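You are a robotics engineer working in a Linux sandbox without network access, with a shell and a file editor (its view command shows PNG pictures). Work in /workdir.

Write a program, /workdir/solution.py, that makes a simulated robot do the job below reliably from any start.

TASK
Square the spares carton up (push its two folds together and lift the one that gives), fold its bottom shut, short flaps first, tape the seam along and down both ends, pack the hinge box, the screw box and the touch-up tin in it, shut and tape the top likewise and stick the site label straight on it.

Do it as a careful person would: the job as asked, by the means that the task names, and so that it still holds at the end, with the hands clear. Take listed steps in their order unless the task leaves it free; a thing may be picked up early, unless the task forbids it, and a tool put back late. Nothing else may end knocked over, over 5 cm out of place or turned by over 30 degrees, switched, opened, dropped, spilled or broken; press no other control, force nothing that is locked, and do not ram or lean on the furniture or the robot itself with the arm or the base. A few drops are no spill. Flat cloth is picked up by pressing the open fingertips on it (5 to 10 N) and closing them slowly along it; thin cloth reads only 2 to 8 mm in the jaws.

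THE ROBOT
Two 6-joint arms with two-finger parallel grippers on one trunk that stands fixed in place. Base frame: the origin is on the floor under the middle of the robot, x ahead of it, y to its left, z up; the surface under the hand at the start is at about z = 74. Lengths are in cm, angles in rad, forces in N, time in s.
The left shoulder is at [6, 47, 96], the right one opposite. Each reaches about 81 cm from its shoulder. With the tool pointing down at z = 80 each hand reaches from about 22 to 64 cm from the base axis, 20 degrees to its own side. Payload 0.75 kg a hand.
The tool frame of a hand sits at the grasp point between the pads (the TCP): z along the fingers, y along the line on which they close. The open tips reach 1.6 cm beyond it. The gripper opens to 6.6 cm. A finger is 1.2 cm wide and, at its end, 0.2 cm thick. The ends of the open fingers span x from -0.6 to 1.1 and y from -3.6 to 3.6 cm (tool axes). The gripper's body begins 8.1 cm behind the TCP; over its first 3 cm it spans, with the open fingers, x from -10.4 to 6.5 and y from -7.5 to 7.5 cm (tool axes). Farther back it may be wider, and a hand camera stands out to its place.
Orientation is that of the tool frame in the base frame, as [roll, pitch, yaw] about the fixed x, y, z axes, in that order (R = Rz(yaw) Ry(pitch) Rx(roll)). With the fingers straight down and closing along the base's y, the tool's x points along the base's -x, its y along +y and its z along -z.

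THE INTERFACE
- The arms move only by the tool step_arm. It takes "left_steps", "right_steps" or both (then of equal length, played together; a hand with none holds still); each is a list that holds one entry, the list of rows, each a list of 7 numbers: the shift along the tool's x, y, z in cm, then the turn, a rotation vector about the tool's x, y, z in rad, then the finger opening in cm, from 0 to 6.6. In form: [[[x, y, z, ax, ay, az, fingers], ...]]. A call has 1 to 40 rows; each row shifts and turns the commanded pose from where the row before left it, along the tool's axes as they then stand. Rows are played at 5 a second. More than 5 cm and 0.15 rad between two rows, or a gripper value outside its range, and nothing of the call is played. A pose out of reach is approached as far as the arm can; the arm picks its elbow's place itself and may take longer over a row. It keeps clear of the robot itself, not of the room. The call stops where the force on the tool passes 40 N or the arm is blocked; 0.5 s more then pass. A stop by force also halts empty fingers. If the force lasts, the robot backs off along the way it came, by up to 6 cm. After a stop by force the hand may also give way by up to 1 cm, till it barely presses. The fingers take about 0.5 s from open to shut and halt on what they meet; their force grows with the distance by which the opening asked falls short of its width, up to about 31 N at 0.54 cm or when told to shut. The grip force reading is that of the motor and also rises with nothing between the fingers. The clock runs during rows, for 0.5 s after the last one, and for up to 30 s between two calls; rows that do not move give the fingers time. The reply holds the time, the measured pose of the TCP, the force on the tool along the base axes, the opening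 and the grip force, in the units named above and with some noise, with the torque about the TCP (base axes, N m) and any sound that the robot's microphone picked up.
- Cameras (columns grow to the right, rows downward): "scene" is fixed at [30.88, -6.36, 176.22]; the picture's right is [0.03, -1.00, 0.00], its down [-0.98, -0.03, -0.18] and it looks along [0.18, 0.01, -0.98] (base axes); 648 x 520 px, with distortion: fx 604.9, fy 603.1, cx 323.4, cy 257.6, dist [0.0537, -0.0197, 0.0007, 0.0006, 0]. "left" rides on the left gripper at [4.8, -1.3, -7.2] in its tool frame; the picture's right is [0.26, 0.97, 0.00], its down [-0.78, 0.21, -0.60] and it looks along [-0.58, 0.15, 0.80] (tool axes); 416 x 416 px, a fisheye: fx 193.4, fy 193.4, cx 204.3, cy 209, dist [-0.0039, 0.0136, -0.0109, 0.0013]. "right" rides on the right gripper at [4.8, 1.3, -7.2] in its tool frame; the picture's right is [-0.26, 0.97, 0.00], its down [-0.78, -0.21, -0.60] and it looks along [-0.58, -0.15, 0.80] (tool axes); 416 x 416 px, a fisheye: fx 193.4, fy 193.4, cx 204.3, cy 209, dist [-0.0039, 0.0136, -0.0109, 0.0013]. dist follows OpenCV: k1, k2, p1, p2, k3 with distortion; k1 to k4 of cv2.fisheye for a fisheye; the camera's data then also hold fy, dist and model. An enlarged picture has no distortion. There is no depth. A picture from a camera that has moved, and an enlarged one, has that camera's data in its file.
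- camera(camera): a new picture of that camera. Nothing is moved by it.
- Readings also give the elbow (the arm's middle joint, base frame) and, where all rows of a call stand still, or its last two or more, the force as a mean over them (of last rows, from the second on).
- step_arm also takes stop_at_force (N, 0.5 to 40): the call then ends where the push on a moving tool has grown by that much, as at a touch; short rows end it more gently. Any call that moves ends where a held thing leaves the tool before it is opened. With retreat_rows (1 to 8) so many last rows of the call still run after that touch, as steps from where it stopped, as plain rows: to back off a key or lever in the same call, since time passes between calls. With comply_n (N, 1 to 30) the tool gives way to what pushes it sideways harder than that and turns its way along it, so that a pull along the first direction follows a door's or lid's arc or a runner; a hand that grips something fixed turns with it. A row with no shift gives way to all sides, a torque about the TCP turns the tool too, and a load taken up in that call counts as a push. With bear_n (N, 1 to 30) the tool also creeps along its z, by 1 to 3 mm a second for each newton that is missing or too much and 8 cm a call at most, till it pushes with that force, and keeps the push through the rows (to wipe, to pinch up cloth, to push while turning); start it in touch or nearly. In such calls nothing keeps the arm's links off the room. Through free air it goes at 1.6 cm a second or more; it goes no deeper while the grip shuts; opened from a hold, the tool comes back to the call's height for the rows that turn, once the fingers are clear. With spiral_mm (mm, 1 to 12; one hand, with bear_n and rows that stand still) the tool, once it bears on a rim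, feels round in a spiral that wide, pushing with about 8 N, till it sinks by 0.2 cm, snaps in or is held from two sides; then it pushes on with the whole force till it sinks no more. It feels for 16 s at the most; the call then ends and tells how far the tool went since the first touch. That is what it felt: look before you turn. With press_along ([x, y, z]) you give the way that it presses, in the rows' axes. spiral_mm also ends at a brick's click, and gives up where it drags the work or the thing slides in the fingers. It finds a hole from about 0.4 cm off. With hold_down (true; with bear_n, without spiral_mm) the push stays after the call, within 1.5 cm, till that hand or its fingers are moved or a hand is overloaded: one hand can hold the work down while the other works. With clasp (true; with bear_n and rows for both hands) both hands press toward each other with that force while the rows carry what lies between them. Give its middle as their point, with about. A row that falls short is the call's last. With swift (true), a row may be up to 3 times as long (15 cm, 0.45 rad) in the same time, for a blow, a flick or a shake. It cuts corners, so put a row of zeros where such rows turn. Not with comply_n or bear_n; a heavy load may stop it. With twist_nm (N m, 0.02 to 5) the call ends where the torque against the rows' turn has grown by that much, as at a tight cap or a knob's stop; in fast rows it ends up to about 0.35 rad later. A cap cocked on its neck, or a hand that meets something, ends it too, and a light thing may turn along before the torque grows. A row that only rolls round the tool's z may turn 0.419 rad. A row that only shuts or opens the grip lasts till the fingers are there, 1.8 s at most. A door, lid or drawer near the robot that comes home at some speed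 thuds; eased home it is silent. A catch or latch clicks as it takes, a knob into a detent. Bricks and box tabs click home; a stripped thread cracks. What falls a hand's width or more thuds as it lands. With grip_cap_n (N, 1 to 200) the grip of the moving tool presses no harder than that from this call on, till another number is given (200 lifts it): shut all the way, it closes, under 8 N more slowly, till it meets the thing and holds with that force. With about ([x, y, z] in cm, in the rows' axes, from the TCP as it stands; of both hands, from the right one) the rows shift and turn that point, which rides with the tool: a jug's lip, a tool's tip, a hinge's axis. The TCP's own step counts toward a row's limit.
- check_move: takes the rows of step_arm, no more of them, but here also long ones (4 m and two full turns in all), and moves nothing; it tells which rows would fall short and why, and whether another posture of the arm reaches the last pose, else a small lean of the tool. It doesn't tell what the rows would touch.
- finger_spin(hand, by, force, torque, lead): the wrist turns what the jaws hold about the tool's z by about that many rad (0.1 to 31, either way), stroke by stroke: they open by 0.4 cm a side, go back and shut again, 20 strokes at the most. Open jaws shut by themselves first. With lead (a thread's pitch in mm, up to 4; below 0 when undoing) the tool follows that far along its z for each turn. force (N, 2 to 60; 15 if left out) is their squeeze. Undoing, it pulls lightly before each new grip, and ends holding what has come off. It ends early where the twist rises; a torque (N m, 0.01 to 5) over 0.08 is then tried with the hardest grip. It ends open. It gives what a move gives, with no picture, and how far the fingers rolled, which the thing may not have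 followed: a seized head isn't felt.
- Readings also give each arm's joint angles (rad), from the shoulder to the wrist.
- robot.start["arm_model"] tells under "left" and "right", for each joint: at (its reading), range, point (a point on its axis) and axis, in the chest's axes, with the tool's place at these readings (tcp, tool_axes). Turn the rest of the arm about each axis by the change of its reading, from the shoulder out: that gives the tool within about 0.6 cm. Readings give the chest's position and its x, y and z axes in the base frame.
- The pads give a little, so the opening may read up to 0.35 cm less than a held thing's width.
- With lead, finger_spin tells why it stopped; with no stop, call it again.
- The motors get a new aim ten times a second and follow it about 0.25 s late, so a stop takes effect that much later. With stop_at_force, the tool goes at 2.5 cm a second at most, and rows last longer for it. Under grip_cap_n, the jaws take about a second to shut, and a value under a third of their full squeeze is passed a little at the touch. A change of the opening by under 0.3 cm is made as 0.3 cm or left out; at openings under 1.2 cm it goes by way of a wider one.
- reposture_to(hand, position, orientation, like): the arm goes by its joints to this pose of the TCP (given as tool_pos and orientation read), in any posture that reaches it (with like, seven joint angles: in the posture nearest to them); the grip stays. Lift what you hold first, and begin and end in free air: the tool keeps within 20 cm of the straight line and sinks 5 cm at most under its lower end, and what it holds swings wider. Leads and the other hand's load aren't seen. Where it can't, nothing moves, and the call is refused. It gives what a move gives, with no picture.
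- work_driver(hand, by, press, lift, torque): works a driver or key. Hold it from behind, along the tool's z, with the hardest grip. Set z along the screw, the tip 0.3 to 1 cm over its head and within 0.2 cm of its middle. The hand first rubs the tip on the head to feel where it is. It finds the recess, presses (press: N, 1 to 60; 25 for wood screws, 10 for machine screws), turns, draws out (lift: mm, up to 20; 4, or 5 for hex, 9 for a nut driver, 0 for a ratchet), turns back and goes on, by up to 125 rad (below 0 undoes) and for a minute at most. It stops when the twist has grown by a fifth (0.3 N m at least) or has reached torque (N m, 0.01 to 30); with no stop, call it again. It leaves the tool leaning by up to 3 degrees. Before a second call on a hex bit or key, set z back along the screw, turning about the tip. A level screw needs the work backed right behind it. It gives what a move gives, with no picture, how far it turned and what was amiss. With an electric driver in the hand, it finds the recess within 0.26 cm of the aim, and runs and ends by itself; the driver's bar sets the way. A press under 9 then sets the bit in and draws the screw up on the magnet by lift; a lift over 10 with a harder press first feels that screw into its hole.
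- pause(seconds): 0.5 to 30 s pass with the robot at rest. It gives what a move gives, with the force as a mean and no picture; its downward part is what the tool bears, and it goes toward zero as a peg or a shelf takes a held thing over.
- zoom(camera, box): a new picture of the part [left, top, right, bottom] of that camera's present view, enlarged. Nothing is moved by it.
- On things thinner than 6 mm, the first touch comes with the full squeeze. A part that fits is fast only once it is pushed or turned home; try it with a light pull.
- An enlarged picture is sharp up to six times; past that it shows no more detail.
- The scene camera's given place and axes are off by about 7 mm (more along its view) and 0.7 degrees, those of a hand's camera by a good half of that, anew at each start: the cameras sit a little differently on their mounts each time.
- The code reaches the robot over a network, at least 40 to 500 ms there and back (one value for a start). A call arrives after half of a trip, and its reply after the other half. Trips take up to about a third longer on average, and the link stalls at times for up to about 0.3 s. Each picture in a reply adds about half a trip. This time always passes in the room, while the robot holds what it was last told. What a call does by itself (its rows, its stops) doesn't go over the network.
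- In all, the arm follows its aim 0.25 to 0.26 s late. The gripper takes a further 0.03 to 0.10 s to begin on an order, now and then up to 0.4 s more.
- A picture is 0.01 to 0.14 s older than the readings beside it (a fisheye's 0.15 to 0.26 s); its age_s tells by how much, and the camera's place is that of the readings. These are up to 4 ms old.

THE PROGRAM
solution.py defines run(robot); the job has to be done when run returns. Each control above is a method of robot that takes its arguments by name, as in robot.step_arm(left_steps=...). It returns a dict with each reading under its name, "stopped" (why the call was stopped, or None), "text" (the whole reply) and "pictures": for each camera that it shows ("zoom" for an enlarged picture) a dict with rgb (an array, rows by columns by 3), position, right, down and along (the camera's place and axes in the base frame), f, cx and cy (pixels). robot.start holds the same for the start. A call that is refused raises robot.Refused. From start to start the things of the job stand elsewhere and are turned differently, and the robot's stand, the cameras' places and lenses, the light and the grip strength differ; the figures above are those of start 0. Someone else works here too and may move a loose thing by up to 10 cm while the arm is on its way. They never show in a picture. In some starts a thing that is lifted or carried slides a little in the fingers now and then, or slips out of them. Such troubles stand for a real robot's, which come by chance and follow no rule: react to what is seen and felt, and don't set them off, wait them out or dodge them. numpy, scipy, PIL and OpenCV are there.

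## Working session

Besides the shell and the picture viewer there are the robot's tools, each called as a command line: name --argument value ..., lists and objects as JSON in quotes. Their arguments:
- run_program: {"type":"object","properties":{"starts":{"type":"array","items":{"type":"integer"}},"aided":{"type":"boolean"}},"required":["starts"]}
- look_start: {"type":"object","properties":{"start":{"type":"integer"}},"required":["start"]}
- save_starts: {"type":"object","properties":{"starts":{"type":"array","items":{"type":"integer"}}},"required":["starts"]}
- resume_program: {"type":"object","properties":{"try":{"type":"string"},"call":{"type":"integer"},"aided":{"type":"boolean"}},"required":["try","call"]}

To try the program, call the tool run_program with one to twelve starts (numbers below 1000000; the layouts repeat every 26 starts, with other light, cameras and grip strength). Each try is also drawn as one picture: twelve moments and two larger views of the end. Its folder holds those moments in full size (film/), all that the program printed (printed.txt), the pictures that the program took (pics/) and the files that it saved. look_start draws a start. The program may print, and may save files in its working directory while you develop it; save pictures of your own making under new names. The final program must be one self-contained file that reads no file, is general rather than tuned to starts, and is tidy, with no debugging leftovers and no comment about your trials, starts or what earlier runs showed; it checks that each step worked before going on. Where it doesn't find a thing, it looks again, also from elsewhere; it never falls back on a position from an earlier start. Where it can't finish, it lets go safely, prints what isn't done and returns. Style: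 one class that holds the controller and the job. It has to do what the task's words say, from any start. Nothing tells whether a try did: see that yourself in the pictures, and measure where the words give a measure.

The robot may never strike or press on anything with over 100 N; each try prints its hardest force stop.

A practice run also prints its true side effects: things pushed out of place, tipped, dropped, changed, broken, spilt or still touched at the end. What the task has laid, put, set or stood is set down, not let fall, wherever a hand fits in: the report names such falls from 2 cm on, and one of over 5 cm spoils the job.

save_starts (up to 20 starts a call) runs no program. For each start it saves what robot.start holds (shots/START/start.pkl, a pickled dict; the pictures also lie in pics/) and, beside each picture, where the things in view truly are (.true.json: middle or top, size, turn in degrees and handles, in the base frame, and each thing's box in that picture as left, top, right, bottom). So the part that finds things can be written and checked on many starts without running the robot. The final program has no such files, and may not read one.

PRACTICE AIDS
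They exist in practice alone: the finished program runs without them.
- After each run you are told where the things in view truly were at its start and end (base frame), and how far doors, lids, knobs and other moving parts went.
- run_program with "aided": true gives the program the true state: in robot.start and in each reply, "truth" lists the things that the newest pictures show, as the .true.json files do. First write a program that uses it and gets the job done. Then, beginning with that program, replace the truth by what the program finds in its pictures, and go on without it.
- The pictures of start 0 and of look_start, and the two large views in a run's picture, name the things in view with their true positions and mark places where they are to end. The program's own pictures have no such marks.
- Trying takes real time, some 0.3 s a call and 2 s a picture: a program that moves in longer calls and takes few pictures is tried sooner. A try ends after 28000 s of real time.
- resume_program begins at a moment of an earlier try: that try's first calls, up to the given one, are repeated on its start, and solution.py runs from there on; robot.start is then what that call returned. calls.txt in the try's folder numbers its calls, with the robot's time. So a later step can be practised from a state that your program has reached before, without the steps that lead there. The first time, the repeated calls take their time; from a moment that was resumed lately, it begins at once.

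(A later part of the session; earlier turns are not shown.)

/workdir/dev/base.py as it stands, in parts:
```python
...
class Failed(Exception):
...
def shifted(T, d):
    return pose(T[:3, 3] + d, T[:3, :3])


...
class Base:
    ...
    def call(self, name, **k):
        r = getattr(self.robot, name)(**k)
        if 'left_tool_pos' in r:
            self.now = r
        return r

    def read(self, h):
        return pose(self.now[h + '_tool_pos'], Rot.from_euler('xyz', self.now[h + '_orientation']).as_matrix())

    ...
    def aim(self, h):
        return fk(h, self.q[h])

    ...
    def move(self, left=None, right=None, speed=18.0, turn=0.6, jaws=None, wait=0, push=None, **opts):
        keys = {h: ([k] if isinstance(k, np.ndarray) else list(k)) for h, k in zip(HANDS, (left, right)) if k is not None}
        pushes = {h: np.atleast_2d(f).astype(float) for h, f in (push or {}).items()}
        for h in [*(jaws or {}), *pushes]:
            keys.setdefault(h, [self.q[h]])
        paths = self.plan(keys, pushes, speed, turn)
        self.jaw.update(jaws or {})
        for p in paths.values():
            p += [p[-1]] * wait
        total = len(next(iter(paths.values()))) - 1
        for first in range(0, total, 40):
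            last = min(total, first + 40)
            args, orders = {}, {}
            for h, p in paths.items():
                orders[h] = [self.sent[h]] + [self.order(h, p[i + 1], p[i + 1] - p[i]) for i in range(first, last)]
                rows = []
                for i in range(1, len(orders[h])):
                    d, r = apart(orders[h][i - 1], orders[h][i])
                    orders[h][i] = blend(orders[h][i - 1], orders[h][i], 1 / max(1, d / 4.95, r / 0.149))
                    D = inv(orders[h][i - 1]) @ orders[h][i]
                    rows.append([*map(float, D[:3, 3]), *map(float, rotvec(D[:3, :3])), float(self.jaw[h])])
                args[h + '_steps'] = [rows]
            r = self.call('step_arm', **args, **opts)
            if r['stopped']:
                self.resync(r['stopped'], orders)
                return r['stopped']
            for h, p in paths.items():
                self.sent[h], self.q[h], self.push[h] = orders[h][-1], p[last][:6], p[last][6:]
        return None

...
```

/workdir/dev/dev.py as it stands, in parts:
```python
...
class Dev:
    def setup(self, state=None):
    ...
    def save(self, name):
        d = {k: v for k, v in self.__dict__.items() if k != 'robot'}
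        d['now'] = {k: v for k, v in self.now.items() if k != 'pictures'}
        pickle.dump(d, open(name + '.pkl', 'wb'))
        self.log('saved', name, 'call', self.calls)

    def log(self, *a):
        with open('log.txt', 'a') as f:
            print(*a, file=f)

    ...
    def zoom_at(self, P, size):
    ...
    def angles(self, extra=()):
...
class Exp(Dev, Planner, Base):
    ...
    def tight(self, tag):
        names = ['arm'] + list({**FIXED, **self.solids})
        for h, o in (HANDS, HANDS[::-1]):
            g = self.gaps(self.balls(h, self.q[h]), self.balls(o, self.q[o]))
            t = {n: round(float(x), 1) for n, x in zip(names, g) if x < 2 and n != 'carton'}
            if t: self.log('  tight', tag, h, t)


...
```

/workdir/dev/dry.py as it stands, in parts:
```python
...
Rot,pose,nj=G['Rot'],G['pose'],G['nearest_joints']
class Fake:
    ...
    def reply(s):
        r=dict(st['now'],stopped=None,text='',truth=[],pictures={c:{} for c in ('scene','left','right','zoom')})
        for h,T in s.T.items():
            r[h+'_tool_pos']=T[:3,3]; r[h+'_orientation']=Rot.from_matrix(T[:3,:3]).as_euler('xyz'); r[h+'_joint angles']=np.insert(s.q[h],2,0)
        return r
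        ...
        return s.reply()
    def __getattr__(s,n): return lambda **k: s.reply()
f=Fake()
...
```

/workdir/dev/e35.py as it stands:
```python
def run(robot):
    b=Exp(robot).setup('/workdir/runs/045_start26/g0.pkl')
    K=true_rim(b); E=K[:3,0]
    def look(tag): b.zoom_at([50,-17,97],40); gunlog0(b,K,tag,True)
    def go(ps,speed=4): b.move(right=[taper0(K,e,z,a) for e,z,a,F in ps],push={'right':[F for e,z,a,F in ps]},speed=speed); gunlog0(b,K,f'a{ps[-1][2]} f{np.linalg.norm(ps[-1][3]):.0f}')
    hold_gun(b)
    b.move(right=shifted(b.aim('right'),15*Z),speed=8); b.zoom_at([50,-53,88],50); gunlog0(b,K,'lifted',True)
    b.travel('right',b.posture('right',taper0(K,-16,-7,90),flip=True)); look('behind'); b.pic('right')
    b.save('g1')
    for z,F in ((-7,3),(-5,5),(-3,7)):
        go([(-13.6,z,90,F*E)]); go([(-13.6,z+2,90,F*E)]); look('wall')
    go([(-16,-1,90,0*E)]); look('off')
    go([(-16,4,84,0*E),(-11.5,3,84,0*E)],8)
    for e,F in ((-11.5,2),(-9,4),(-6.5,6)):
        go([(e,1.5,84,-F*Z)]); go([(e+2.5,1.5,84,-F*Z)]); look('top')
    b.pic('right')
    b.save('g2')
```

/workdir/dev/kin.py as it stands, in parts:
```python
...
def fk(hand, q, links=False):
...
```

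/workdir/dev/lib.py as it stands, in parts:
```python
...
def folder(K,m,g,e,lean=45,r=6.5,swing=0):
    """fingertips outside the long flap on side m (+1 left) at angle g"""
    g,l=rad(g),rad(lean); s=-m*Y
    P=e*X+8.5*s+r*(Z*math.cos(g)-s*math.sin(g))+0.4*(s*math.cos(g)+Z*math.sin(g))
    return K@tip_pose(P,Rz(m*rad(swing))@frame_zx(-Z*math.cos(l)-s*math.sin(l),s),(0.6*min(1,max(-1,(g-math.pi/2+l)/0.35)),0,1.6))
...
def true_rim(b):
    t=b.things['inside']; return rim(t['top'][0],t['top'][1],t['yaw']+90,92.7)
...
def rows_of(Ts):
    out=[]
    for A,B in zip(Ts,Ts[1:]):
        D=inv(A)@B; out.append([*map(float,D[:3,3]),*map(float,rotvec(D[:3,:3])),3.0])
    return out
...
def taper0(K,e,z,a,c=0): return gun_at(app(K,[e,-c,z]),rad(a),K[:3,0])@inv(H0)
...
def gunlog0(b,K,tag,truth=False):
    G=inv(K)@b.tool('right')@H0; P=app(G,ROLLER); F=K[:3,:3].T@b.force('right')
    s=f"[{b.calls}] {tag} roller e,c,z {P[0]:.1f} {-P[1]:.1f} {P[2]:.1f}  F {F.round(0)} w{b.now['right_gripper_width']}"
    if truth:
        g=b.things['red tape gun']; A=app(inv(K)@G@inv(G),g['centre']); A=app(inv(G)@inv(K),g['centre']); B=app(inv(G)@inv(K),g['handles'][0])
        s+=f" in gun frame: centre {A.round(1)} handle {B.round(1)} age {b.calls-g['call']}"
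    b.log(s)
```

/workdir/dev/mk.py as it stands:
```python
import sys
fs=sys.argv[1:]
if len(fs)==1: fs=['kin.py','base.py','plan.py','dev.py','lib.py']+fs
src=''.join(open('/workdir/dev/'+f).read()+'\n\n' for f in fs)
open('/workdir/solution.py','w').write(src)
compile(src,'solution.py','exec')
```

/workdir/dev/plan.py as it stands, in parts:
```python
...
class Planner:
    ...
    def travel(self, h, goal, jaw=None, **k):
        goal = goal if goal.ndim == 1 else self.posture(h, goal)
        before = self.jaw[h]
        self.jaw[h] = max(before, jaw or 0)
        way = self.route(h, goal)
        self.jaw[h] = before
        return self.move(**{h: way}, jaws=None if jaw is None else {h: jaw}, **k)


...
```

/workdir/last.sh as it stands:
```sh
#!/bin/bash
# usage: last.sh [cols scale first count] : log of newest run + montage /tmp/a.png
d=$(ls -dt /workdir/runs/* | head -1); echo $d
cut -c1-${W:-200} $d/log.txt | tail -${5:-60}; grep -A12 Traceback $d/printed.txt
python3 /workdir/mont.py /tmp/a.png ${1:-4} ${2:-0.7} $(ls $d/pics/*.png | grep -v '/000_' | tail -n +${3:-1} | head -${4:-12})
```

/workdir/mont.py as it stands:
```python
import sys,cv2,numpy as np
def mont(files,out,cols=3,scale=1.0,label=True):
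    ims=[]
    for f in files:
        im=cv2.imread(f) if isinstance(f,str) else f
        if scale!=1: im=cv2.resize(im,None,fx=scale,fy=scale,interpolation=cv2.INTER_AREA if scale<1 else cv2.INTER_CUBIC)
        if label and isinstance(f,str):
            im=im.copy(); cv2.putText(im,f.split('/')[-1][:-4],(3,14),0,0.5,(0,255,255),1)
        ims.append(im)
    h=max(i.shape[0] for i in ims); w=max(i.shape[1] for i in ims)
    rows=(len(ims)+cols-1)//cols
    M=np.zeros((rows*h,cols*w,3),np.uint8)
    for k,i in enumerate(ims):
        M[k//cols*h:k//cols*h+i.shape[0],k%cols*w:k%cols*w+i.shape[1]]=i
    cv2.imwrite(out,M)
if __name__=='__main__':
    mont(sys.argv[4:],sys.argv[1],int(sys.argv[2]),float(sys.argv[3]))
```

View /tmp/a.png

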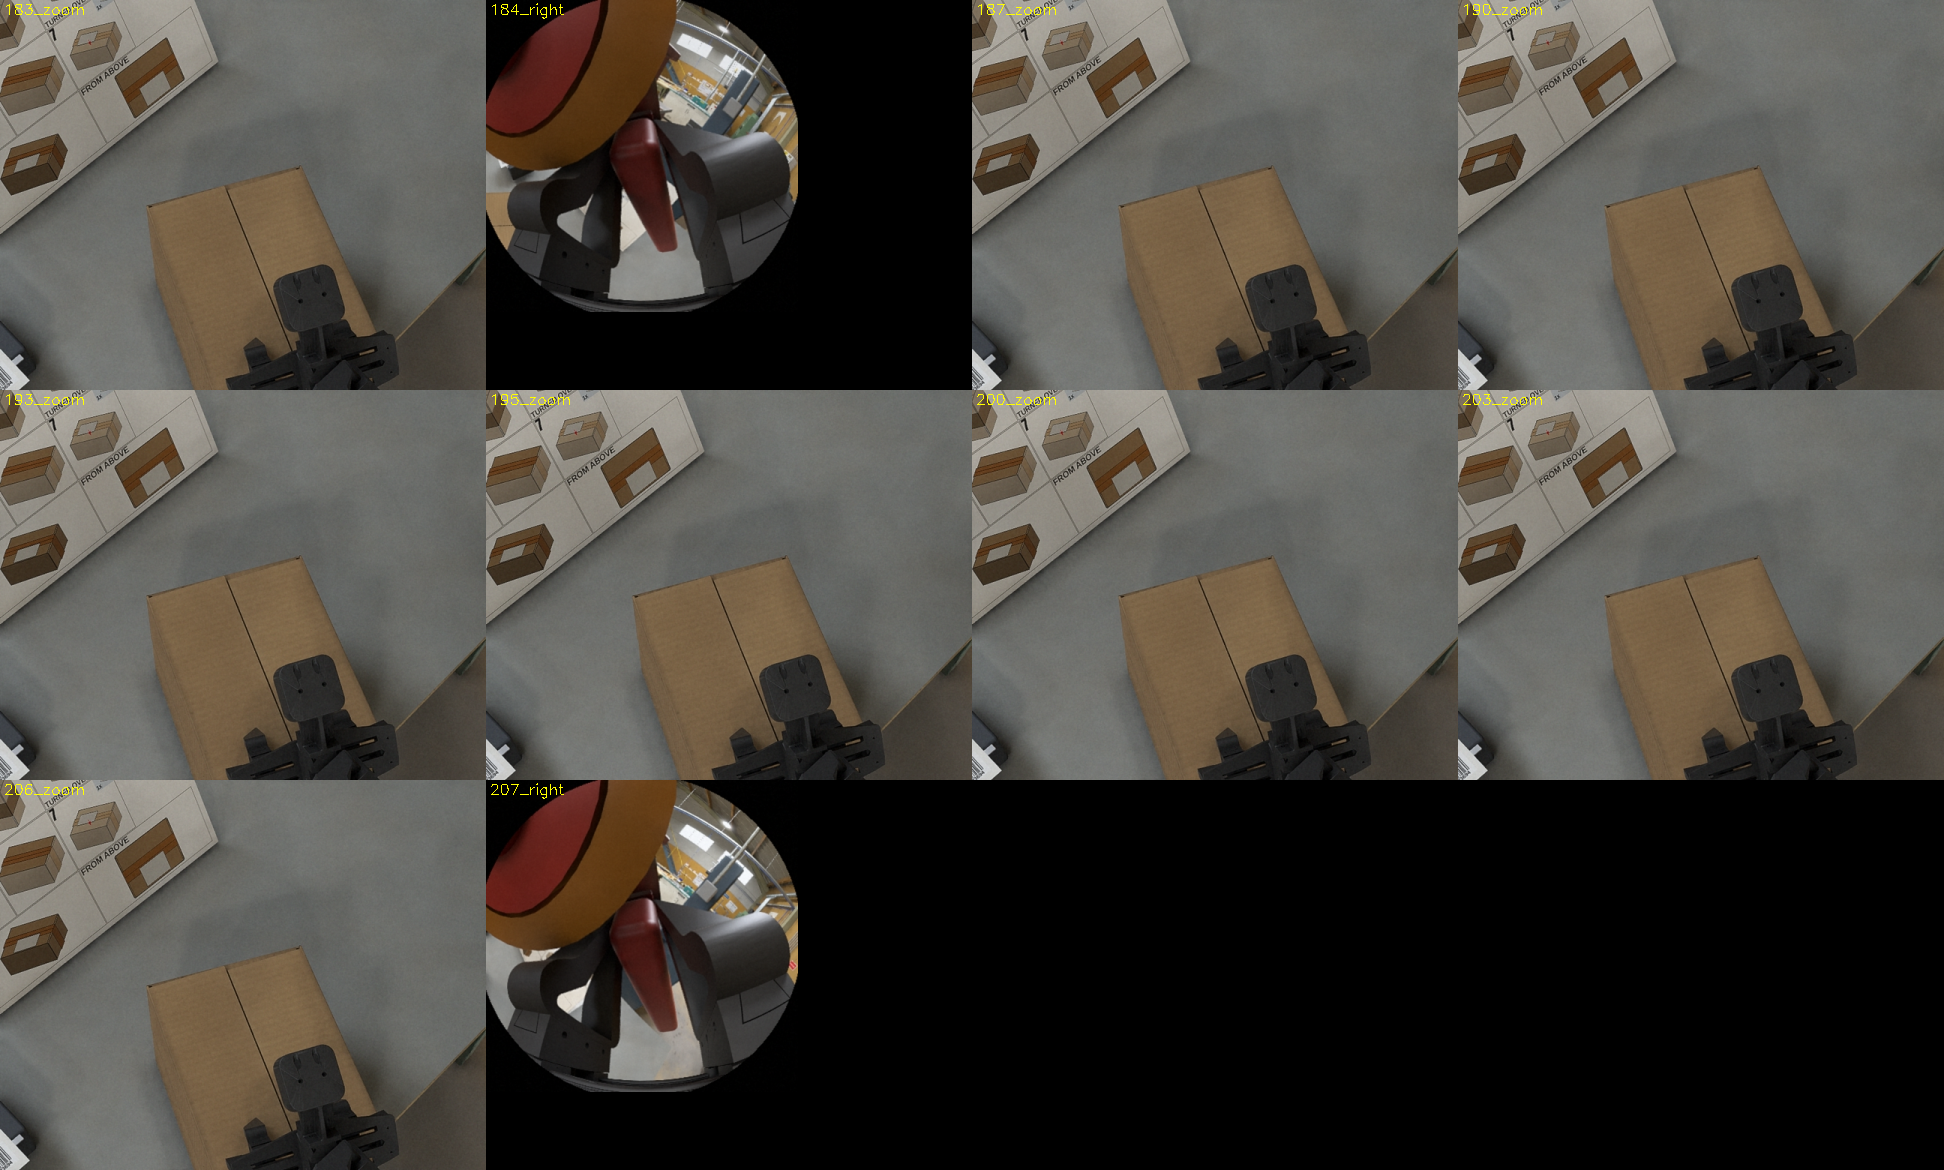

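```bash
cd /workdir/dev; python3 - <<'EOF'
s=open('plan.py').read()
s=s.replace("""        return self.move(**{h: way}, jaws=None if jaw is None else {h: jaw}, **k)
""","""        jaws, done = None if jaw is None else {h: jaw}, []
        for a, b in zip([self.q[h]] + way, way):
            bend = a[4] - self.dq[h][4], b[4] - self.dq[h][4]
            if bend[0] * bend[1] < 0:
                t = np.clip(sorted((s - bend[0]) / (bend[1] - bend[0]) for s in (-0.25, 0.25)), 0, 1)
                self.move(**{h: done + [a + t[0] * (b - a)]}, jaws=jaws, **k)
                self.flip(h, a + t[1] * (b - a))
                done = []
            done.append(b)
        return self.move(**{h: done}, jaws=jaws, **k)

    def flip(self, h, q):
        T = fk(h, q - self.dq[h])
        self.call('reposture_to', hand=h, position=T[:3, 3].tolist(), orientation=Rot.from_matrix(T[:3, :3]).as_euler('xyz').tolist(),
                  like=np.insert(q - self.dq[h], 2, 0).tolist())
        self.sent[h], self.q[h] = T, q
""")
open('plan.py','w').write(s)
s=open('base.py').read()
s=s.replace("            if r['stopped']:\n","            if 'out of reach' in r['text']:\n                raise Failed('fell short')\n            if r['stopped']:\n")
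open('base.py','w').write(s)
s=open('dry.py').read()
s=s.replace("    def __getattr__","""    def reposture_to(s,hand,position,orientation,like):
        s.T[hand]=pose(position,Rot.from_euler('xyz',orientation).as_matrix()); s.q[hand]=np.delete(like,2); return s.reply()
    def __getattr__""")
open('dry.py','w').write(s)
EOF
python3 mk.py e35.py; python3 dry.py; grep tight /tmp/dry/log.txt
```

```text
dry ok, least spare/limit/j5 {'right': array([10.85,  0.17,  0.24])}
```

resume_program --try "045_start26" --call 141 --aided true

```text
start 26: the program ran to its end; ended at 261 s after 29 calls; force stops 0; side effects: site carton back bottom is still touched; site carton front bottom is still touched; site tape gun is still touched; picture: runs/047_start26/film.png
truly, at the start (base frame, cm): spares carton middle [50.0, -11.5, 74.2], turned -90.0 degrees; hinge box middle [45.9, 22.0, 75.8], turned -91.0 degrees; spares carton inside top [45.5, -11.5, 82.8], turned -90.0 degrees; screw box middle [46.3, 9.3, 75.9], turned -115.0 degrees; touch-up tin middle [33.6, 8.6, 76.0], turned -113.0 degrees; site label middle [60.5, 13.0, 81.5], turned -90.0 degrees; spares carton back bottom flap middle [40.6, -28.5, 75.2], turned to 0.0 degrees (shut 90.0, open 0.0); spares carton back wall middle [50.0, -28.5, 75.2], turned to 178.0 degrees (shut 90.0, open 0.0); spares carton front bottom flap middle [40.6, -11.5, 74.2], turned to 0.0 degrees (shut 90.0, open 0.0); spares carton left bottom flap middle [41.0, -8.0, 74.9], turned to 0.0 degrees (shut 90.0, open 0.0); spares carton left wall middle [50.0, -8.0, 74.9], turned to 2.0 degrees (shut 90.0, open 0.0); spares carton back top flap middle [59.4, -28.5, 75.2], turned to 0.0 degrees (shut 90.0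, open 0.0); spares carton front top flap middle [59.4, -11.5, 74.2], turned to 0.0 degrees (shut 90.0, open 0.0); spares carton left top flap middle [59.0, -8.0, 74.9], turned to 0.0 degrees (shut 90.0, open 0.0); label feeder middle [63.1, 13.0, 77.7], turned -90.0 degrees; red tape gun middle [50.9, -53.3, 76.9], turned 5.0 degrees
truly, at the end (base frame, cm): spares carton middle [37.9, -21.7, 87.6], turned -26.0 degrees; hinge box middle [53.9, 36.2, 75.8], turned -90.0 degrees; spares carton inside top [41.7, -13.8, 92.1], turned -26.0 degrees; screw box middle [43.2, 39.1, 75.9], turned -115.0 degrees; site label middle [60.5, 13.0, 81.5], turned -90.0 degrees; spares carton left bottom flap middle [34.8, -10.7, 92.3], turned to 90.0 degrees (shut 90.0, open 0.0); red tape gun middle [48.9, -18.1, 108.8], turned -9.0 degrees; spares carton back bottom flap middle [44.1, -10.2, 92.7], turned to 90.3 degrees (shut 90.0, open 0.0); spares carton front bottom flap middle [39.8, -17.8, 92.7], turned to 90.3 degrees (shut 90.0, open 0.0); spares carton left wall middle [31.0, -8.7, 87.6], turned to 87.8 degrees (shut 90.0, open 0.0); spares carton back wall middle [46.0, -6.3, 87.6], turned to 92.2 degrees (shut 90.0, open 0.0); spares carton right bottom flap middle [49.1, -17.2, 92.3], turned to 90.1 degrees (shut 90.0, open 0.0); spares carton left top flap middle [31.4, -8.9, 78.7], turned to 5.9 degrees (shut 90.0, open 0.0); spares carton back top flap middle [46.0, -6.3, 78.3], turned to 0.2 degrees (shut 90.0, open 0.0); spares carton right wall middle [53.0, -19.2, 87.6], turned to 87.8 degrees (shut 90.0, open 0.0); label feeder middle [63.1, 13.0, 77.7], turned -90.0 degrees
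truly, parts that move: spares carton back bottom flap turns from 90 (shut) to 0 (open) degrees: 0 at the start, 0 to 90.3 on the way, 90.3 at the end; spares carton back wall turns from 90 (shut) to 0 (open) degrees: 178 at the start, 92.2 to 178 on the way, 92.2 at the end; spares carton front bottom flap turns from 90 (shut) to 0 (open) degrees: 0 at the start, 0 to 90.3 on the way, 90.3 at the end; spares carton left bottom flap turns from 90 (shut) to 0 (open) degrees: 0 at the start, 0 to 90 on the way, 90 at the end; spares carton left wall turns from 90 (shut) to 0 (open) degrees: 2 at the start, 2 to 87.8 on the way, 87.8 at the end; spares carton back top flap turns from 90 (shut) to 0 (open) degrees: 0 at the start, 0 to 0.3 on the way, 0.2 at the end; spares carton front top flap turns from 90 (shut) to 0 (open) degrees: 0 at the start, 0 to 1.8 on the way, 1.7 at the end; spares carton left top flap turns from 90 (shut) to 0 (open) degrees: 0 at the start, 0 to 5.9 on the way, 5.9 at the end
```

```bash
cd /workdir; ./last.sh 4 0.7 3 12
```

```text
/workdir/runs/047_start26
[143] lifted roller e,c,z -40.6 -28.3 -1.3  F [-0. -1. -9.] w2.18 in gun frame: centre [0.1 0.5 0.2] handle [-9.3 -1.2  0.3] age 0
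[147] behind roller e,c,z -15.7 -0.2 -8.0  F [ 5.  4. -3.] w2.18 in gun frame: centre [0.2 0.6 0.7] handle [-9.1 -1.2  0.9] age 0
saved g1 call 148
[149] a90 f3 roller e,c,z -13.4 -0.3 -8.2  F [-10.  -5.  -6.] w2.18
[150] a90 f3 roller e,c,z -13.4 -0.3 -6.2  F [-3. -0. -9.] w2.18
[151] wall roller e,c,z -13.4 -0.3 -6.2  F [-3. -0. -9.] w2.18 in gun frame: centre [0.2 0.7 0.7] handle [-9.2 -1.1  0.9] age 0
[152] a90 f5 roller e,c,z -13.3 -0.3 -6.2  F [-6. -1. -8.] w2.18
  NOTE 153 heard: rip
[153] a90 f5 roller e,c,z -13.2 -0.2 -4.3  F [-5. -1. -9.] w2.18
[154] wall roller e,c,z -13.2 -0.2 -4.3  F [-5. -1. -9.] w2.18 in gun frame: centre [0.2 0.7 0.6] handle [-9.1 -1.2  0.9] age 0
[155] a90 f7 roller e,c,z -12.9 -0.1 -4.1  F [-6.  0. -8.] w2.21
  NOTE 156 heard: rip
[156] a90 f7 roller e,c,z -12.4 -0.1 -2.4  F [ -5.   0. -10.] w2.24
[157] wall roller e,c,z -12.4 -0.1 -2.4  F [ -5.   0. -10.] w2.24 in gun frame: centre [0.1 0.8 0.7] handle [-9.1 -1.5  0.9] age 0
[158] a90 f0 roller e,c,z -15.5 -0.4 -2.1  F [ 6.  4. -4.] w2.18
[159] off roller e,c,z -15.5 -0.4 -2.1  F [ 6.  4. -4.] w2.18 in gun frame: centre [0.4 0.7 0.6] handle [-8.9 -1.2  1.2] age 0
[160] a84 f0 roller e,c,z -11.2 -0.1 1.8  F [-6. -6. -5.] w2.18
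  NOTE 161 heard: rip
[161] a84 f2 roller e,c,z -11.3 0.3 1.6  F [-2. -1.  7.] w2.18
  NOTE 162 heard: rip
[162] a84 f2 roller e,c,z -9.2 -0.1 1.5  F [-6. -5.  3.] w2.18
[163] top roller e,c,z -9.2 -0.1 1.5  F [-6. -5.  3.] w2.18 in gun frame: centre [0.3 0.6 0.6] handle [-9.  -1.1  1. ] age 0
[164] a84 f4 roller e,c,z -9.1 -0.2 1.5  F [-4. -3.  4.] w2.18
  NOTE 165 heard: rip
[165] a84 f4 roller e,c,z -7.0 -0.3 1.5  F [-5. -4.  4.] w2.18
[166] top roller e,c,z -7.0 -0.3 1.5  F [-5. -4.  4.] w2.18 in gun frame: centre [0.4 0.7 0.6] handle [-9.  -1.1  1. ] age 0
[167] a84 f6 roller e,c,z -7.0 -0.2 1.5  F [-4. -2.  6.] w2.18
  NOTE 168 heard: rip
[168] a84 f6 roller e,c,z -4.7 -0.2 1.5  F [-6. -4.  6.] w2.18
[169] top roller e,c,z -4.7 -0.2 1.5  F [-6. -4.  6.] w2.18 in gun frame: centre [0.2 0.6 0.6] handle [-9.  -1.1  0.9] age 0
saved g2 call 170
```

View /tmp/a.png

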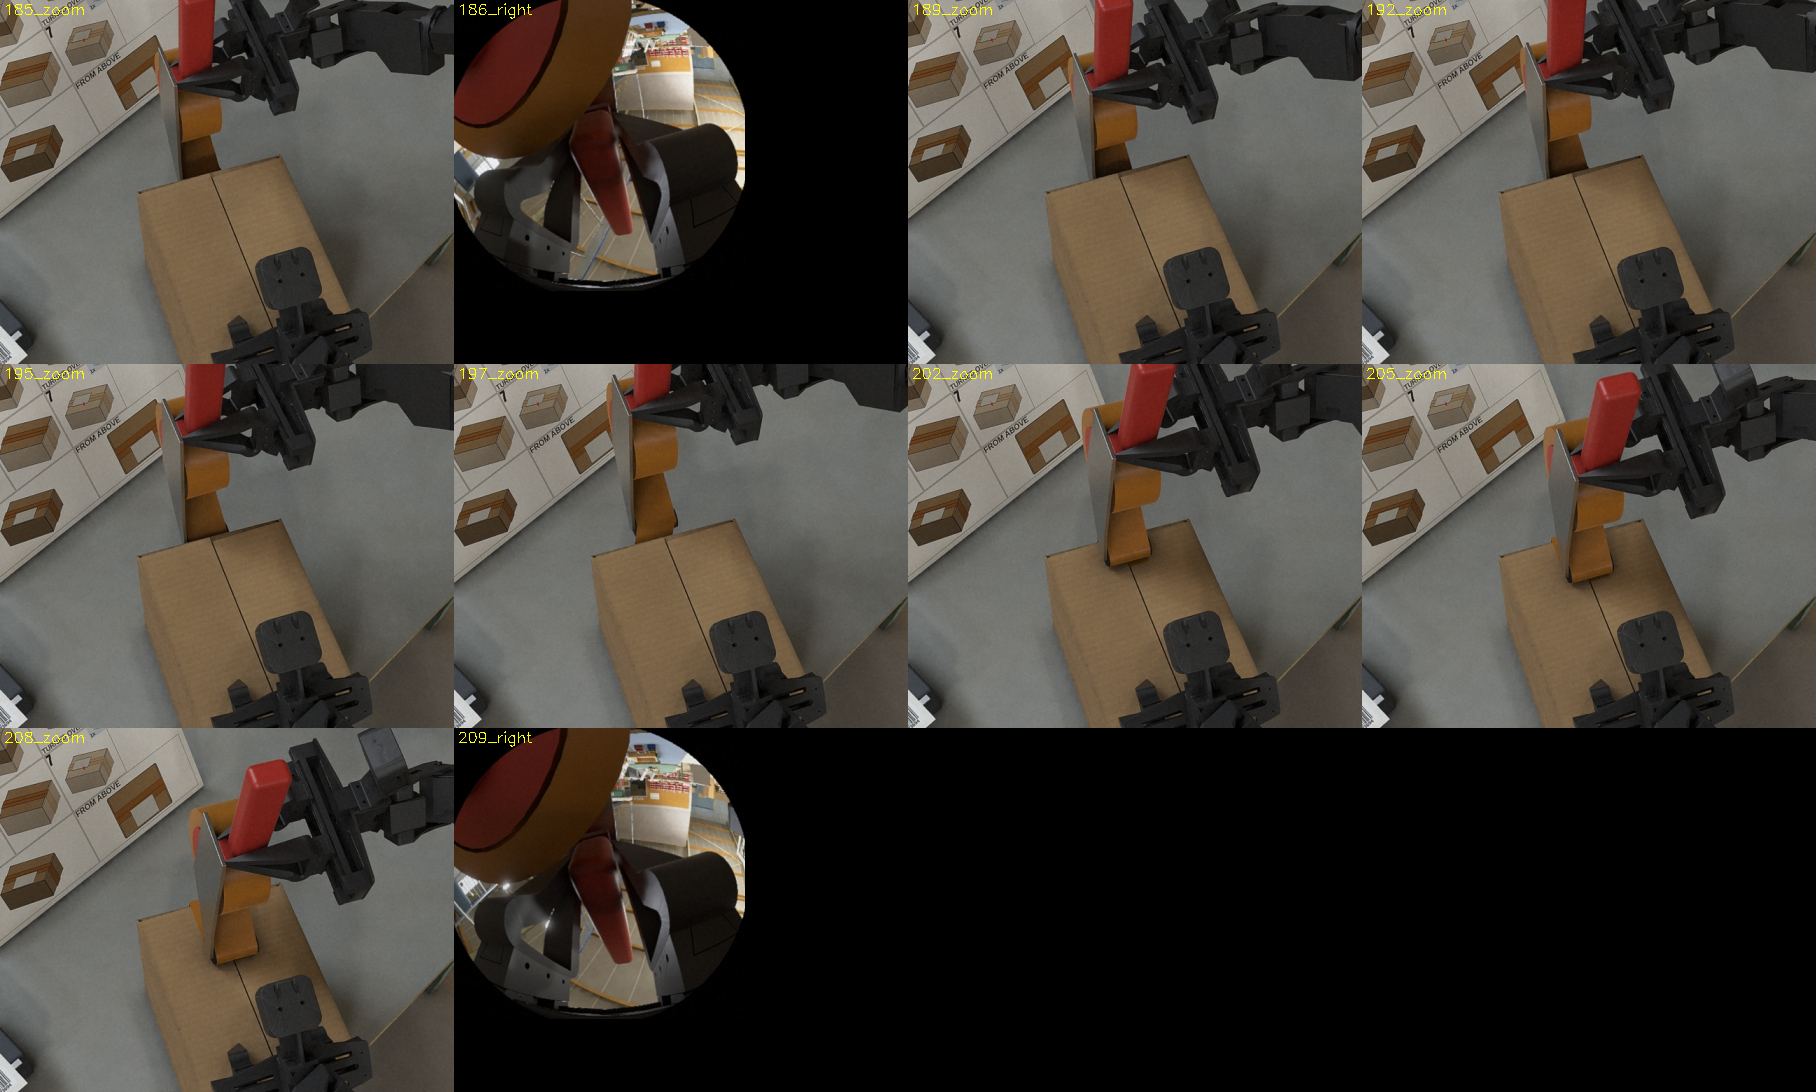

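```bash
cd /workdir/dev; cat > e36.py <<'EOF'
def run(robot):
    b=Exp(robot).setup('/workdir/runs/047_start26/g2.pkl')
    K=true_rim(b); E=K[:3,0]; C=-K[:3,1]
    def look(tag): b.zoom_at([38,-12,95],50); gunlog0(b,K,tag,True); b.angles(); b.tight(tag)
    def go(ps,speed=4): b.move(right=[taper0(K,e,z,a) for e,z,a,F in ps],push={'right':[F for e,z,a,F in ps]},speed=speed); gunlog0(b,K,f'a{ps[-1][2]} f{np.linalg.norm(ps[-1][3]):.0f}')
    b.move(left=shifted(b.aim('left'),3*Z),push={'left':0*Z},speed=6); look('L off')
    P=folder(K,1,90,3,r=2,swing=10)
    b.move(left=[shifted(b.aim('left'),3*Z+5*C),shifted(P,6*Z),P],jaws={'left':0})
    b.move(push={'left':-24*Z}); look('L again')
    go([(4,1.5,65,-4*Z),(12.4,1.5,42,-4*Z)]); look('end')
    b.save('g3')
    A=b.sent['right']
    for y,z in ((0,0),(5,0),(10,0),(0,-8)):
        Ts=[A,shifted(A,np.array([5,y,z-4]))]+[shifted(A,np.array([-x,y,z-4])) for x in range(-3,17,2)]
        b.log('probe',y,z,'wrist',(A[:3,3]-20*A[:3,2]+[5,y,z-4]).round(0),b.robot.check_move(right_steps=[rows_of(Ts)])['text'].replace('\n',' | ')[:250])
    F=5
    go([(12.4+1.2*math.sin(t),0.8+1.2*math.cos(t),35,F*(-E*math.sin(t)-Z*math.cos(t))) for t in (0.5,1,1.57)]+[(13.6,-1,33,-F*E)])
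    for z in (-3,-5,-7): go([(13.6,z,32,-F*E)])
    look('down')
    b.save('g4')
    for a in (38,44,50,56,62): go([(13.6,-7,a,-F*E)])
    look('tipped')
    go([(16,-7,55,0*E)]); go([(16,-3,50,0*E)]); go([(16,4,50,0*E)]); look('off')
EOF
python3 mk.py e36.py; python3 dry.py; grep tight /tmp/dry/log.txt
```

```text
dry ok, least spare/limit/j5 {'left': array([1.4 , 0.33, 0.58]), 'right': array([22.43,  0.7 ,  0.53])}
  tight down right {'mast': -0.2}
```

resume_program --try "047_start26" --call 170 --aided true

```text
start 26: the program ran to its end; ended at 299 s after 26 calls; force stops 0; side effects: site carton back bottom is still touched; site tape gun is still touched; picture: runs/048_start26/film.png
truly, at the start (base frame, cm): spares carton middle [50.0, -11.5, 74.2], turned -90.0 degrees; hinge box middle [45.9, 22.0, 75.8], turned -91.0 degrees; spares carton inside top [45.5, -11.5, 82.8], turned -90.0 degrees; screw box middle [46.3, 9.3, 75.9], turned -115.0 degrees; touch-up tin middle [33.6, 8.6, 76.0], turned -113.0 degrees; site label middle [60.5, 13.0, 81.5], turned -90.0 degrees; spares carton back bottom flap middle [40.6, -28.5, 75.2], turned to 0.0 degrees (shut 90.0, open 0.0); spares carton back wall middle [50.0, -28.5, 75.2], turned to 178.0 degrees (shut 90.0, open 0.0); spares carton front bottom flap middle [40.6, -11.5, 74.2], turned to 0.0 degrees (shut 90.0, open 0.0); spares carton left bottom flap middle [41.0, -8.0, 74.9], turned to 0.0 degrees (shut 90.0, open 0.0); spares carton left wall middle [50.0, -8.0, 74.9], turned to 2.0 degrees (shut 90.0, open 0.0); spares carton back top flap middle [59.4, -28.5, 75.2], turned to 0.0 degrees (shut 90.0, open 0.0); spares carton front top flap middle [59.4, -11.5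, 74.2], turned to 0.0 degrees (shut 90.0, open 0.0); spares carton left top flap middle [59.0, -8.0, 74.9], turned to 0.0 degrees (shut 90.0, open 0.0); label feeder middle [63.1, 13.0, 77.7], turned -90.0 degrees; red tape gun middle [50.9, -53.3, 76.9], turned 5.0 degrees
truly, at the end (base frame, cm): spares carton middle [38.0, -21.5, 87.6], turned -26.0 degrees; hinge box middle [53.9, 36.2, 75.8], turned -90.0 degrees; spares carton inside top [41.8, -13.6, 92.1], turned -26.0 degrees; screw box middle [43.2, 39.1, 75.9], turned -115.0 degrees; touch-up tin middle [35.2, 39.1, 76.0], turned -115.0 degrees; site label middle [60.5, 13.0, 81.5], turned -90.0 degrees; spares carton back bottom flap middle [44.2, -10.0, 92.7], turned to 90.3 degrees (shut 90.0, open 0.0); red tape gun middle [23.5, -4.7, 109.7], turned -10.0 degrees; spares carton back wall middle [46.1, -6.1, 87.6], turned to 92.2 degrees (shut 90.0, open 0.0); spares carton left bottom flap middle [34.9, -10.5, 92.3], turned to 90.0 degrees (shut 90.0, open 0.0); spares carton front bottom flap middle [39.9, -17.6, 92.7], turned to 90.3 degrees (shut 90.0, open 0.0); spares carton left wall middle [31.1, -8.5, 87.6], turned to 87.8 degrees (shut 90.0, open 0.0); spares carton right bottom flap middle [49.2, -17.0, 92.3], turned to 90.0 degrees (shut 90.0, open 0.0); spares carton back top flap middle [46.0, -6.2, 78.3], turned to 1.6 degrees (shut 90.0, open 0.0); spares carton right wall middle [53.1, -19.0, 87.6], turned to 87.8 degrees (shut 90.0, open 0.0); spares carton left top flap middle [31.5, -8.7, 78.7], turned to 5.9 degrees (shut 90.0, open 0.0)
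truly, parts that move: spares carton back bottom flap turns from 90 (shut) to 0 (open) degrees: 0 at the start, 0 to 90.3 on the way, 90.3 at the end; spares carton back wall turns from 90 (shut) to 0 (open) degrees: 178 at the start, 92.2 to 178 on the way, 92.2 at the end; spares carton front bottom flap turns from 90 (shut) to 0 (open) degrees: 0 at the start, 0 to 90.3 on the way, 90.3 at the end; spares carton left bottom flap turns from 90 (shut) to 0 (open) degrees: 0 at the start, 0 to 90 on the way, 90 at the end; spares carton left wall turns from 90 (shut) to 0 (open) degrees: 2 at the start, 2 to 87.8 on the way, 87.8 at the end; spares carton back top flap turns from 90 (shut) to 0 (open) degrees: 0 at the start, 0 to 2.3 on the way, 1.6 at the end; spares carton front top flap turns from 90 (shut) to 0 (open) degrees: 0 at the start, 0 to 1.8 on the way, 1.3 at the end; spares carton left top flap turns from 90 (shut) to 0 (open) degrees: 0 at the start, 0 to 5.9 on the way, 5.9 at the end
```

```bash
cd /workdir; W=330 ./last.sh 3 0.9 2 12
```

```text
/workdir/runs/048_start26
[172] L off roller e,c,z -4.4 -0.1 1.5  F [-4. -3.  7.] w2.18 in gun frame: centre [0.4 0.7 0.6] handle [-9. -1.  1.] age 0
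      bbf=90.3 fbf=90.3 lbf=90.0 rbf=90.0 btf=2.3 ltf=5.9 bw=92.2 lw=87.8 rw=87.8 | spares carton [38.1, -21.4, 87.6] y-26.0 t90 | inside [41.8, -13.5, 92.1] y-26.0 tNone
[175] L again roller e,c,z -4.4 -0.2 1.5  F [-4. -3.  7.] w2.18 in gun frame: centre [0.3 0.6 0.6] handle [-9.1 -1.1  0.9] age 0
      bbf=90.3 fbf=90.3 lbf=90.0 rbf=90.0 btf=0.5 ftf=1.3 ltf=5.9 bw=92.2 lw=87.8 rw=87.8 | spares carton [38.0, -21.6, 87.6] y-26.0 t90 | inside [41.7, -13.8, 92.1] y-26.0 tNone
  NOTE 176 heard: rip, rip, rip, rip, rip
[176] a42 f4 roller e,c,z 12.1 -0.6 0.8  F [-3.  5.  1.] w2.18
[177] end roller e,c,z 12.1 -0.6 0.8  F [-3.  5.  1.] w2.18 in gun frame: centre [0.2 0.8 0.6] handle [-9.2 -1.   0.6] age 0
      bbf=90.3 fbf=90.3 lbf=90.0 rbf=90.0 btf=0.5 ltf=5.9 bw=92.2 lw=87.8 rw=87.8 | spares carton [38.0, -21.6, 87.6] y-26.0 t90 | inside [41.7, -13.8, 92.1] y-26.0 tNone
saved g3 call 177
probe 0 0 wrist [ 17. -21. 105.] every row is in reach
probe 5 0 wrist [ 17. -16. 105.] every row is in reach
probe 10 0 wrist [ 17. -11. 105.] every row is in reach
probe 0 -8 wrist [ 17. -21.  97.] every row is in reach
[178] a33 f5 roller e,c,z 11.0 -0.1 0.5  F [-0. -1.  4.] w2.18
  NOTE 179 heard: rip
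[179] a32 f5 roller e,c,z 10.8 0.0 -0.8  F [ 1. -2.  7.] w2.28
[180] a32 f5 roller e,c,z 10.4 -0.1 -2.2  F [ 2. -1.  7.] w2.42
  NOTE 181 heard: rip
[181] a32 f5 roller e,c,z 10.1 0.1 -3.3  F [ 1. -2.  9.] w2.53
[182] down roller e,c,z 10.1 0.1 -3.3  F [ 1. -2.  9.] w2.53 in gun frame: centre [-0.1  1.7  0.4] handle [-8.7 -2.2  1. ] age 0
      bbf=90.3 fbf=90.3 lbf=90.0 rbf=90.0 btf=1.2 ltf=5.9 bw=92.2 lw=87.8 rw=87.8 | spares carton [38.0, -21.5, 87.6] y-26.0 t90 | inside [41.7, -13.7, 92.1] y-26.0 tNone
  tight down right {'mast': -0.2}
saved g4 call 182
[183] a38 f5 roller e,c,z 9.5 0.2 -3.1  F [ 3. -4.  3.] w2.53
[184] a44 f5 roller e,c,z 9.1 0.4 -2.9  F [ 2. -4.  5.] w2.53
  NOTE 185 heard: rip | stopped in row 3 (right hand): the arm was blocked; the commanded pose is now the measured one
[185] a50 f5 roller e,c,z 8.3 0.5 -2.2  F [-1.  2.  0.] w2.5
[186] a56 f5 roller e,c,z 8.5 0.8 -2.5  F [ 1. -1.  9.] w2.6
  NOTE 187 stopped in row 3 (right hand): the arm was blocked; the commanded pose is now the measured one
[187] a62 f5 roller e,c,z 8.2 0.8 -2.1  F [-0.  0.  2.] w2.54
[188] tipped roller e,c,z 8.2 0.8 -2.1  F [-0.  0.  2.] w2.54 in gun frame: centre [0.  1.7 0.3] handle [-8.6 -2.3  1.1] age 0
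      bbf=90.3 fbf=90.3 lbf=90.0 rbf=90.0 btf=1.8 ltf=5.9 bw=92.2 lw=87.8 rw=87.8 | spares carton [38.0, -21.4, 87.6] y-26.0 t90 | inside [41.8, -13.6, 92.1] y-26.0 tNone
  NOTE 189 stopped in row 6 (right hand): the arm was blocked; the commanded pose is now the measured one
[189] a55 f0 roller e,c,z 12.1 1.2 -2.8  F [ 0. -0. -1.] w2.66
[190] a50 f0 roller e,c,z 15.2 0.2 -1.9  F [-1. -1. -4.] w2.59
  NOTE 191 heard: snap
[191] a50 f0 roller e,c,z 16.4 -0.2 3.2  F [ 1. -1. -9.] w2.21
[192] off roller e,c,z 16.4 -0.2 3.2  F [ 1. -1. -9.] w2.21 in gun frame: centre [ 1.1  0.6 -0. ] handle [-8.3 -0.7  1.6] age 0
      bbf=90.3 fbf=90.3 lbf=90.0 rbf=90.0 btf=1.6 ltf=5.9 bw=92.2 lw=87.8 rw=87.8 | spares carton [38.0, -21.5, 87.6] y-26.0 t90 | inside [41.8, -13.6, 92.1] y-26.0 tNone
```

View /tmp/a.png

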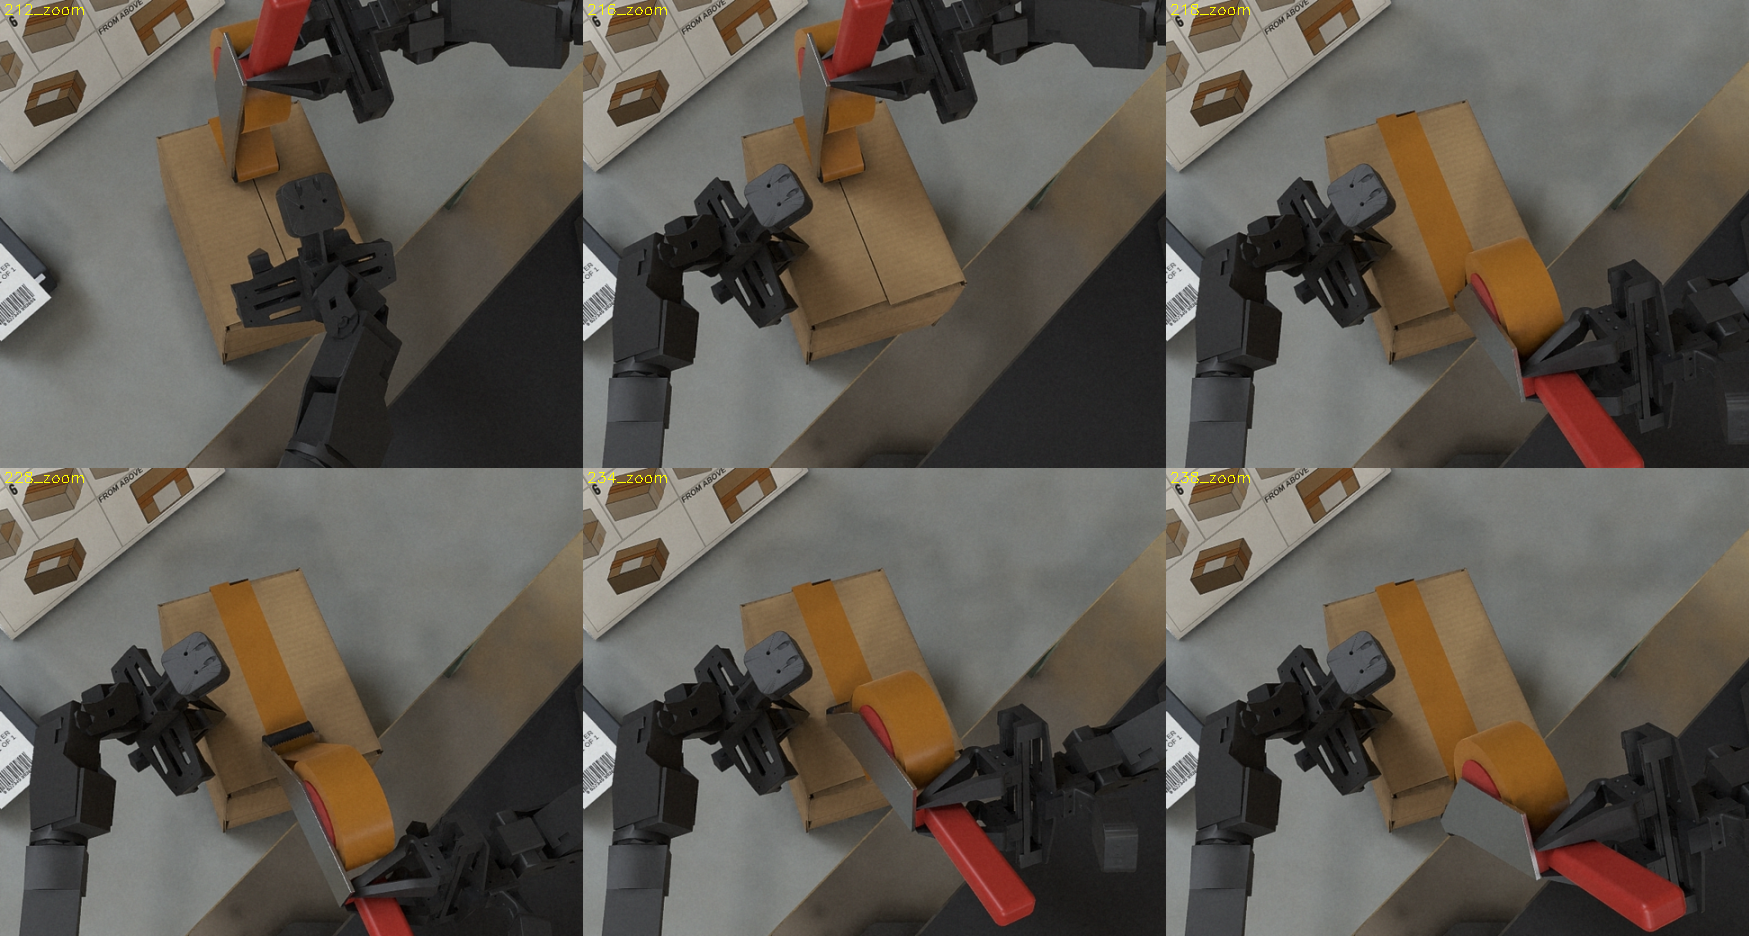

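```bash
cd /workdir/dev; cat > e37.py <<'EOF'
def run(robot):
    b=Exp(robot).setup('/workdir/runs/048_start26/g3.pkl')
    K=true_rim(b); E=K[:3,0]; C=-K[:3,1]
    def look(tag): b.zoom_at([30,-8,93],34); gunlog0(b,K,tag,True); b.tight(tag)
    def go(ps,speed=4): b.move(right=[taper0(K,e,z,a) for e,z,a,F in ps],push={'right':[F for e,z,a,F in ps]},speed=speed); gunlog0(b,K,f'a{ps[-1][2]} f{np.linalg.norm(ps[-1][3]):.0f}')
    F=5
    go([(14.5,1.5,35,-1*Z),(15,0,30,0*Z)]); go([(13.6,0,28,-F*E)])
    for z in (-1.5,-3,-4.5,-6,-7.5): go([(13.6,z,28,-F*E)])
    look('down')
    b.save('g4')
    for a in (35,41,47,53,59): go([(13.6,-7.5,a,-F*E)])
    look('tipped')
    go([(15.5,-7.5,55,0*E)]); go([(17,-7.5,50,0*E)]); go([(19,-7.5,50,0*E)]); go([(21,-7.5,50,0*E)]);  go([(19,0,50,0*E),(10,6,70,0*E)],8); look('off')
    b.save('g5')
EOF
python3 mk.py e37.py; python3 dry.py; grep tight /tmp/dry/log.txt
```

```text
dry ok, least spare/limit/j5 {'right': array([26.31,  0.69,  0.37])}
  tight down right {'mast': -1.3}
  tight off left {'arm': 1.4}
  tight off right {'arm': 1.4}
```

resume_program --try "048_start26" --call 177 --aided true

```text
start 26: the program ran to its end; ended at 304 s after 20 calls; force stops 0; side effects: site carton back bottom is still touched; site tape gun is still touched; picture: runs/049_start26/film.png
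truly, at the start (base frame, cm): spares carton middle [50.0, -11.5, 74.2], turned -90.0 degrees; hinge box middle [45.9, 22.0, 75.8], turned -91.0 degrees; spares carton inside top [45.5, -11.5, 82.8], turned -90.0 degrees; screw box middle [46.3, 9.3, 75.9], turned -115.0 degrees; touch-up tin middle [33.6, 8.6, 76.0], turned -113.0 degrees; site label middle [60.5, 13.0, 81.5], turned -90.0 degrees; spares carton back bottom flap middle [40.6, -28.5, 75.2], turned to 0.0 degrees (shut 90.0, open 0.0); spares carton back wall middle [50.0, -28.5, 75.2], turned to 178.0 degrees (shut 90.0, open 0.0); spares carton front bottom flap middle [40.6, -11.5, 74.2], turned to 0.0 degrees (shut 90.0, open 0.0); spares carton left bottom flap middle [41.0, -8.0, 74.9], turned to 0.0 degrees (shut 90.0, open 0.0); spares carton left wall middle [50.0, -8.0, 74.9], turned to 2.0 degrees (shut 90.0, open 0.0); spares carton back top flap middle [59.4, -28.5, 75.2], turned to 0.0 degrees (shut 90.0, open 0.0); spares carton front top flap middle [59.4, -11.5, 74.2], turned to 0.0 degrees (shut 90.0, open 0.0); spares carton left top flap middle [59.0, -8.0, 74.9], turned to 0.0 degrees (shut 90.0, open 0.0); label feeder middle [63.1, 13.0, 77.7], turned -90.0 degrees; red tape gun middle [50.9, -53.3, 76.9], turned 5.0 degrees
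truly, at the end (base frame, cm): spares carton middle [38.0, -21.7, 87.6], turned -25.0 degrees; hinge box middle [53.9, 36.2, 75.8], turned -90.0 degrees; spares carton inside top [41.7, -13.9, 92.1], turned -25.0 degrees; screw box middle [43.2, 39.1, 75.9], turned -115.0 degrees; site label middle [60.5, 13.0, 81.5], turned -90.0 degrees; spares carton back bottom flap middle [44.2, -10.2, 92.7], turned to 90.3 degrees (shut 90.0, open 0.0); red tape gun middle [32.7, -10.0, 112.4], turned -37.0 degrees; spares carton back wall middle [46.0, -6.3, 87.6], turned to 92.2 degrees (shut 90.0, open 0.0); spares carton left bottom flap middle [34.9, -10.8, 92.3], turned to 90.0 degrees (shut 90.0, open 0.0); spares carton front bottom flap middle [39.9, -17.8, 92.7], turned to 90.2 degrees (shut 90.0, open 0.0); spares carton left wall middle [31.0, -8.8, 87.6], turned to 87.8 degrees (shut 90.0, open 0.0); spares carton right bottom flap middle [49.2, -17.2, 92.3], turned to 90.0 degrees (shut 90.0, open 0.0); spares carton back top flap middle [46.0, -6.3, 78.3], turned to 0.1 degrees (shut 90.0, open 0.0); spares carton right wall middle [53.0, -19.2, 87.6], turned to 87.8 degrees (shut 90.0, open 0.0); spares carton left top flap middle [31.4, -9.0, 78.7], turned to 5.9 degrees (shut 90.0, open 0.0); spares carton front top flap middle [38.1, -21.6, 78.3], turned to 1.7 degrees (shut 90.0, open 0.0)
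truly, parts that move: spares carton back bottom flap turns from 90 (shut) to 0 (open) degrees: 0 at the start, 0 to 90.3 on the way, 90.3 at the end; spares carton back wall turns from 90 (shut) to 0 (open) degrees: 178 at the start, 92.2 to 178 on the way, 92.2 at the end; spares carton front bottom flap turns from 90 (shut) to 0 (open) degrees: 0 at the start, 0 to 90.3 on the way, 90.2 at the end; spares carton left bottom flap turns from 90 (shut) to 0 (open) degrees: 0 at the start, 0 to 90 on the way, 90 at the end; spares carton left wall turns from 90 (shut) to 0 (open) degrees: 2 at the start, 2 to 87.8 on the way, 87.8 at the end; spares carton back top flap turns from 90 (shut) to 0 (open) degrees: 0 at the start, 0 to 2.3 on the way, 0.1 at the end; spares carton front top flap turns from 90 (shut) to 0 (open) degrees: 0 at the start, 0 to 1.7 on the way, 1.7 at the end; spares carton left top flap turns from 90 (shut) to 0 (open) degrees: 0 at the start, 0 to 5.9 on the way, 5.9 at the end
```

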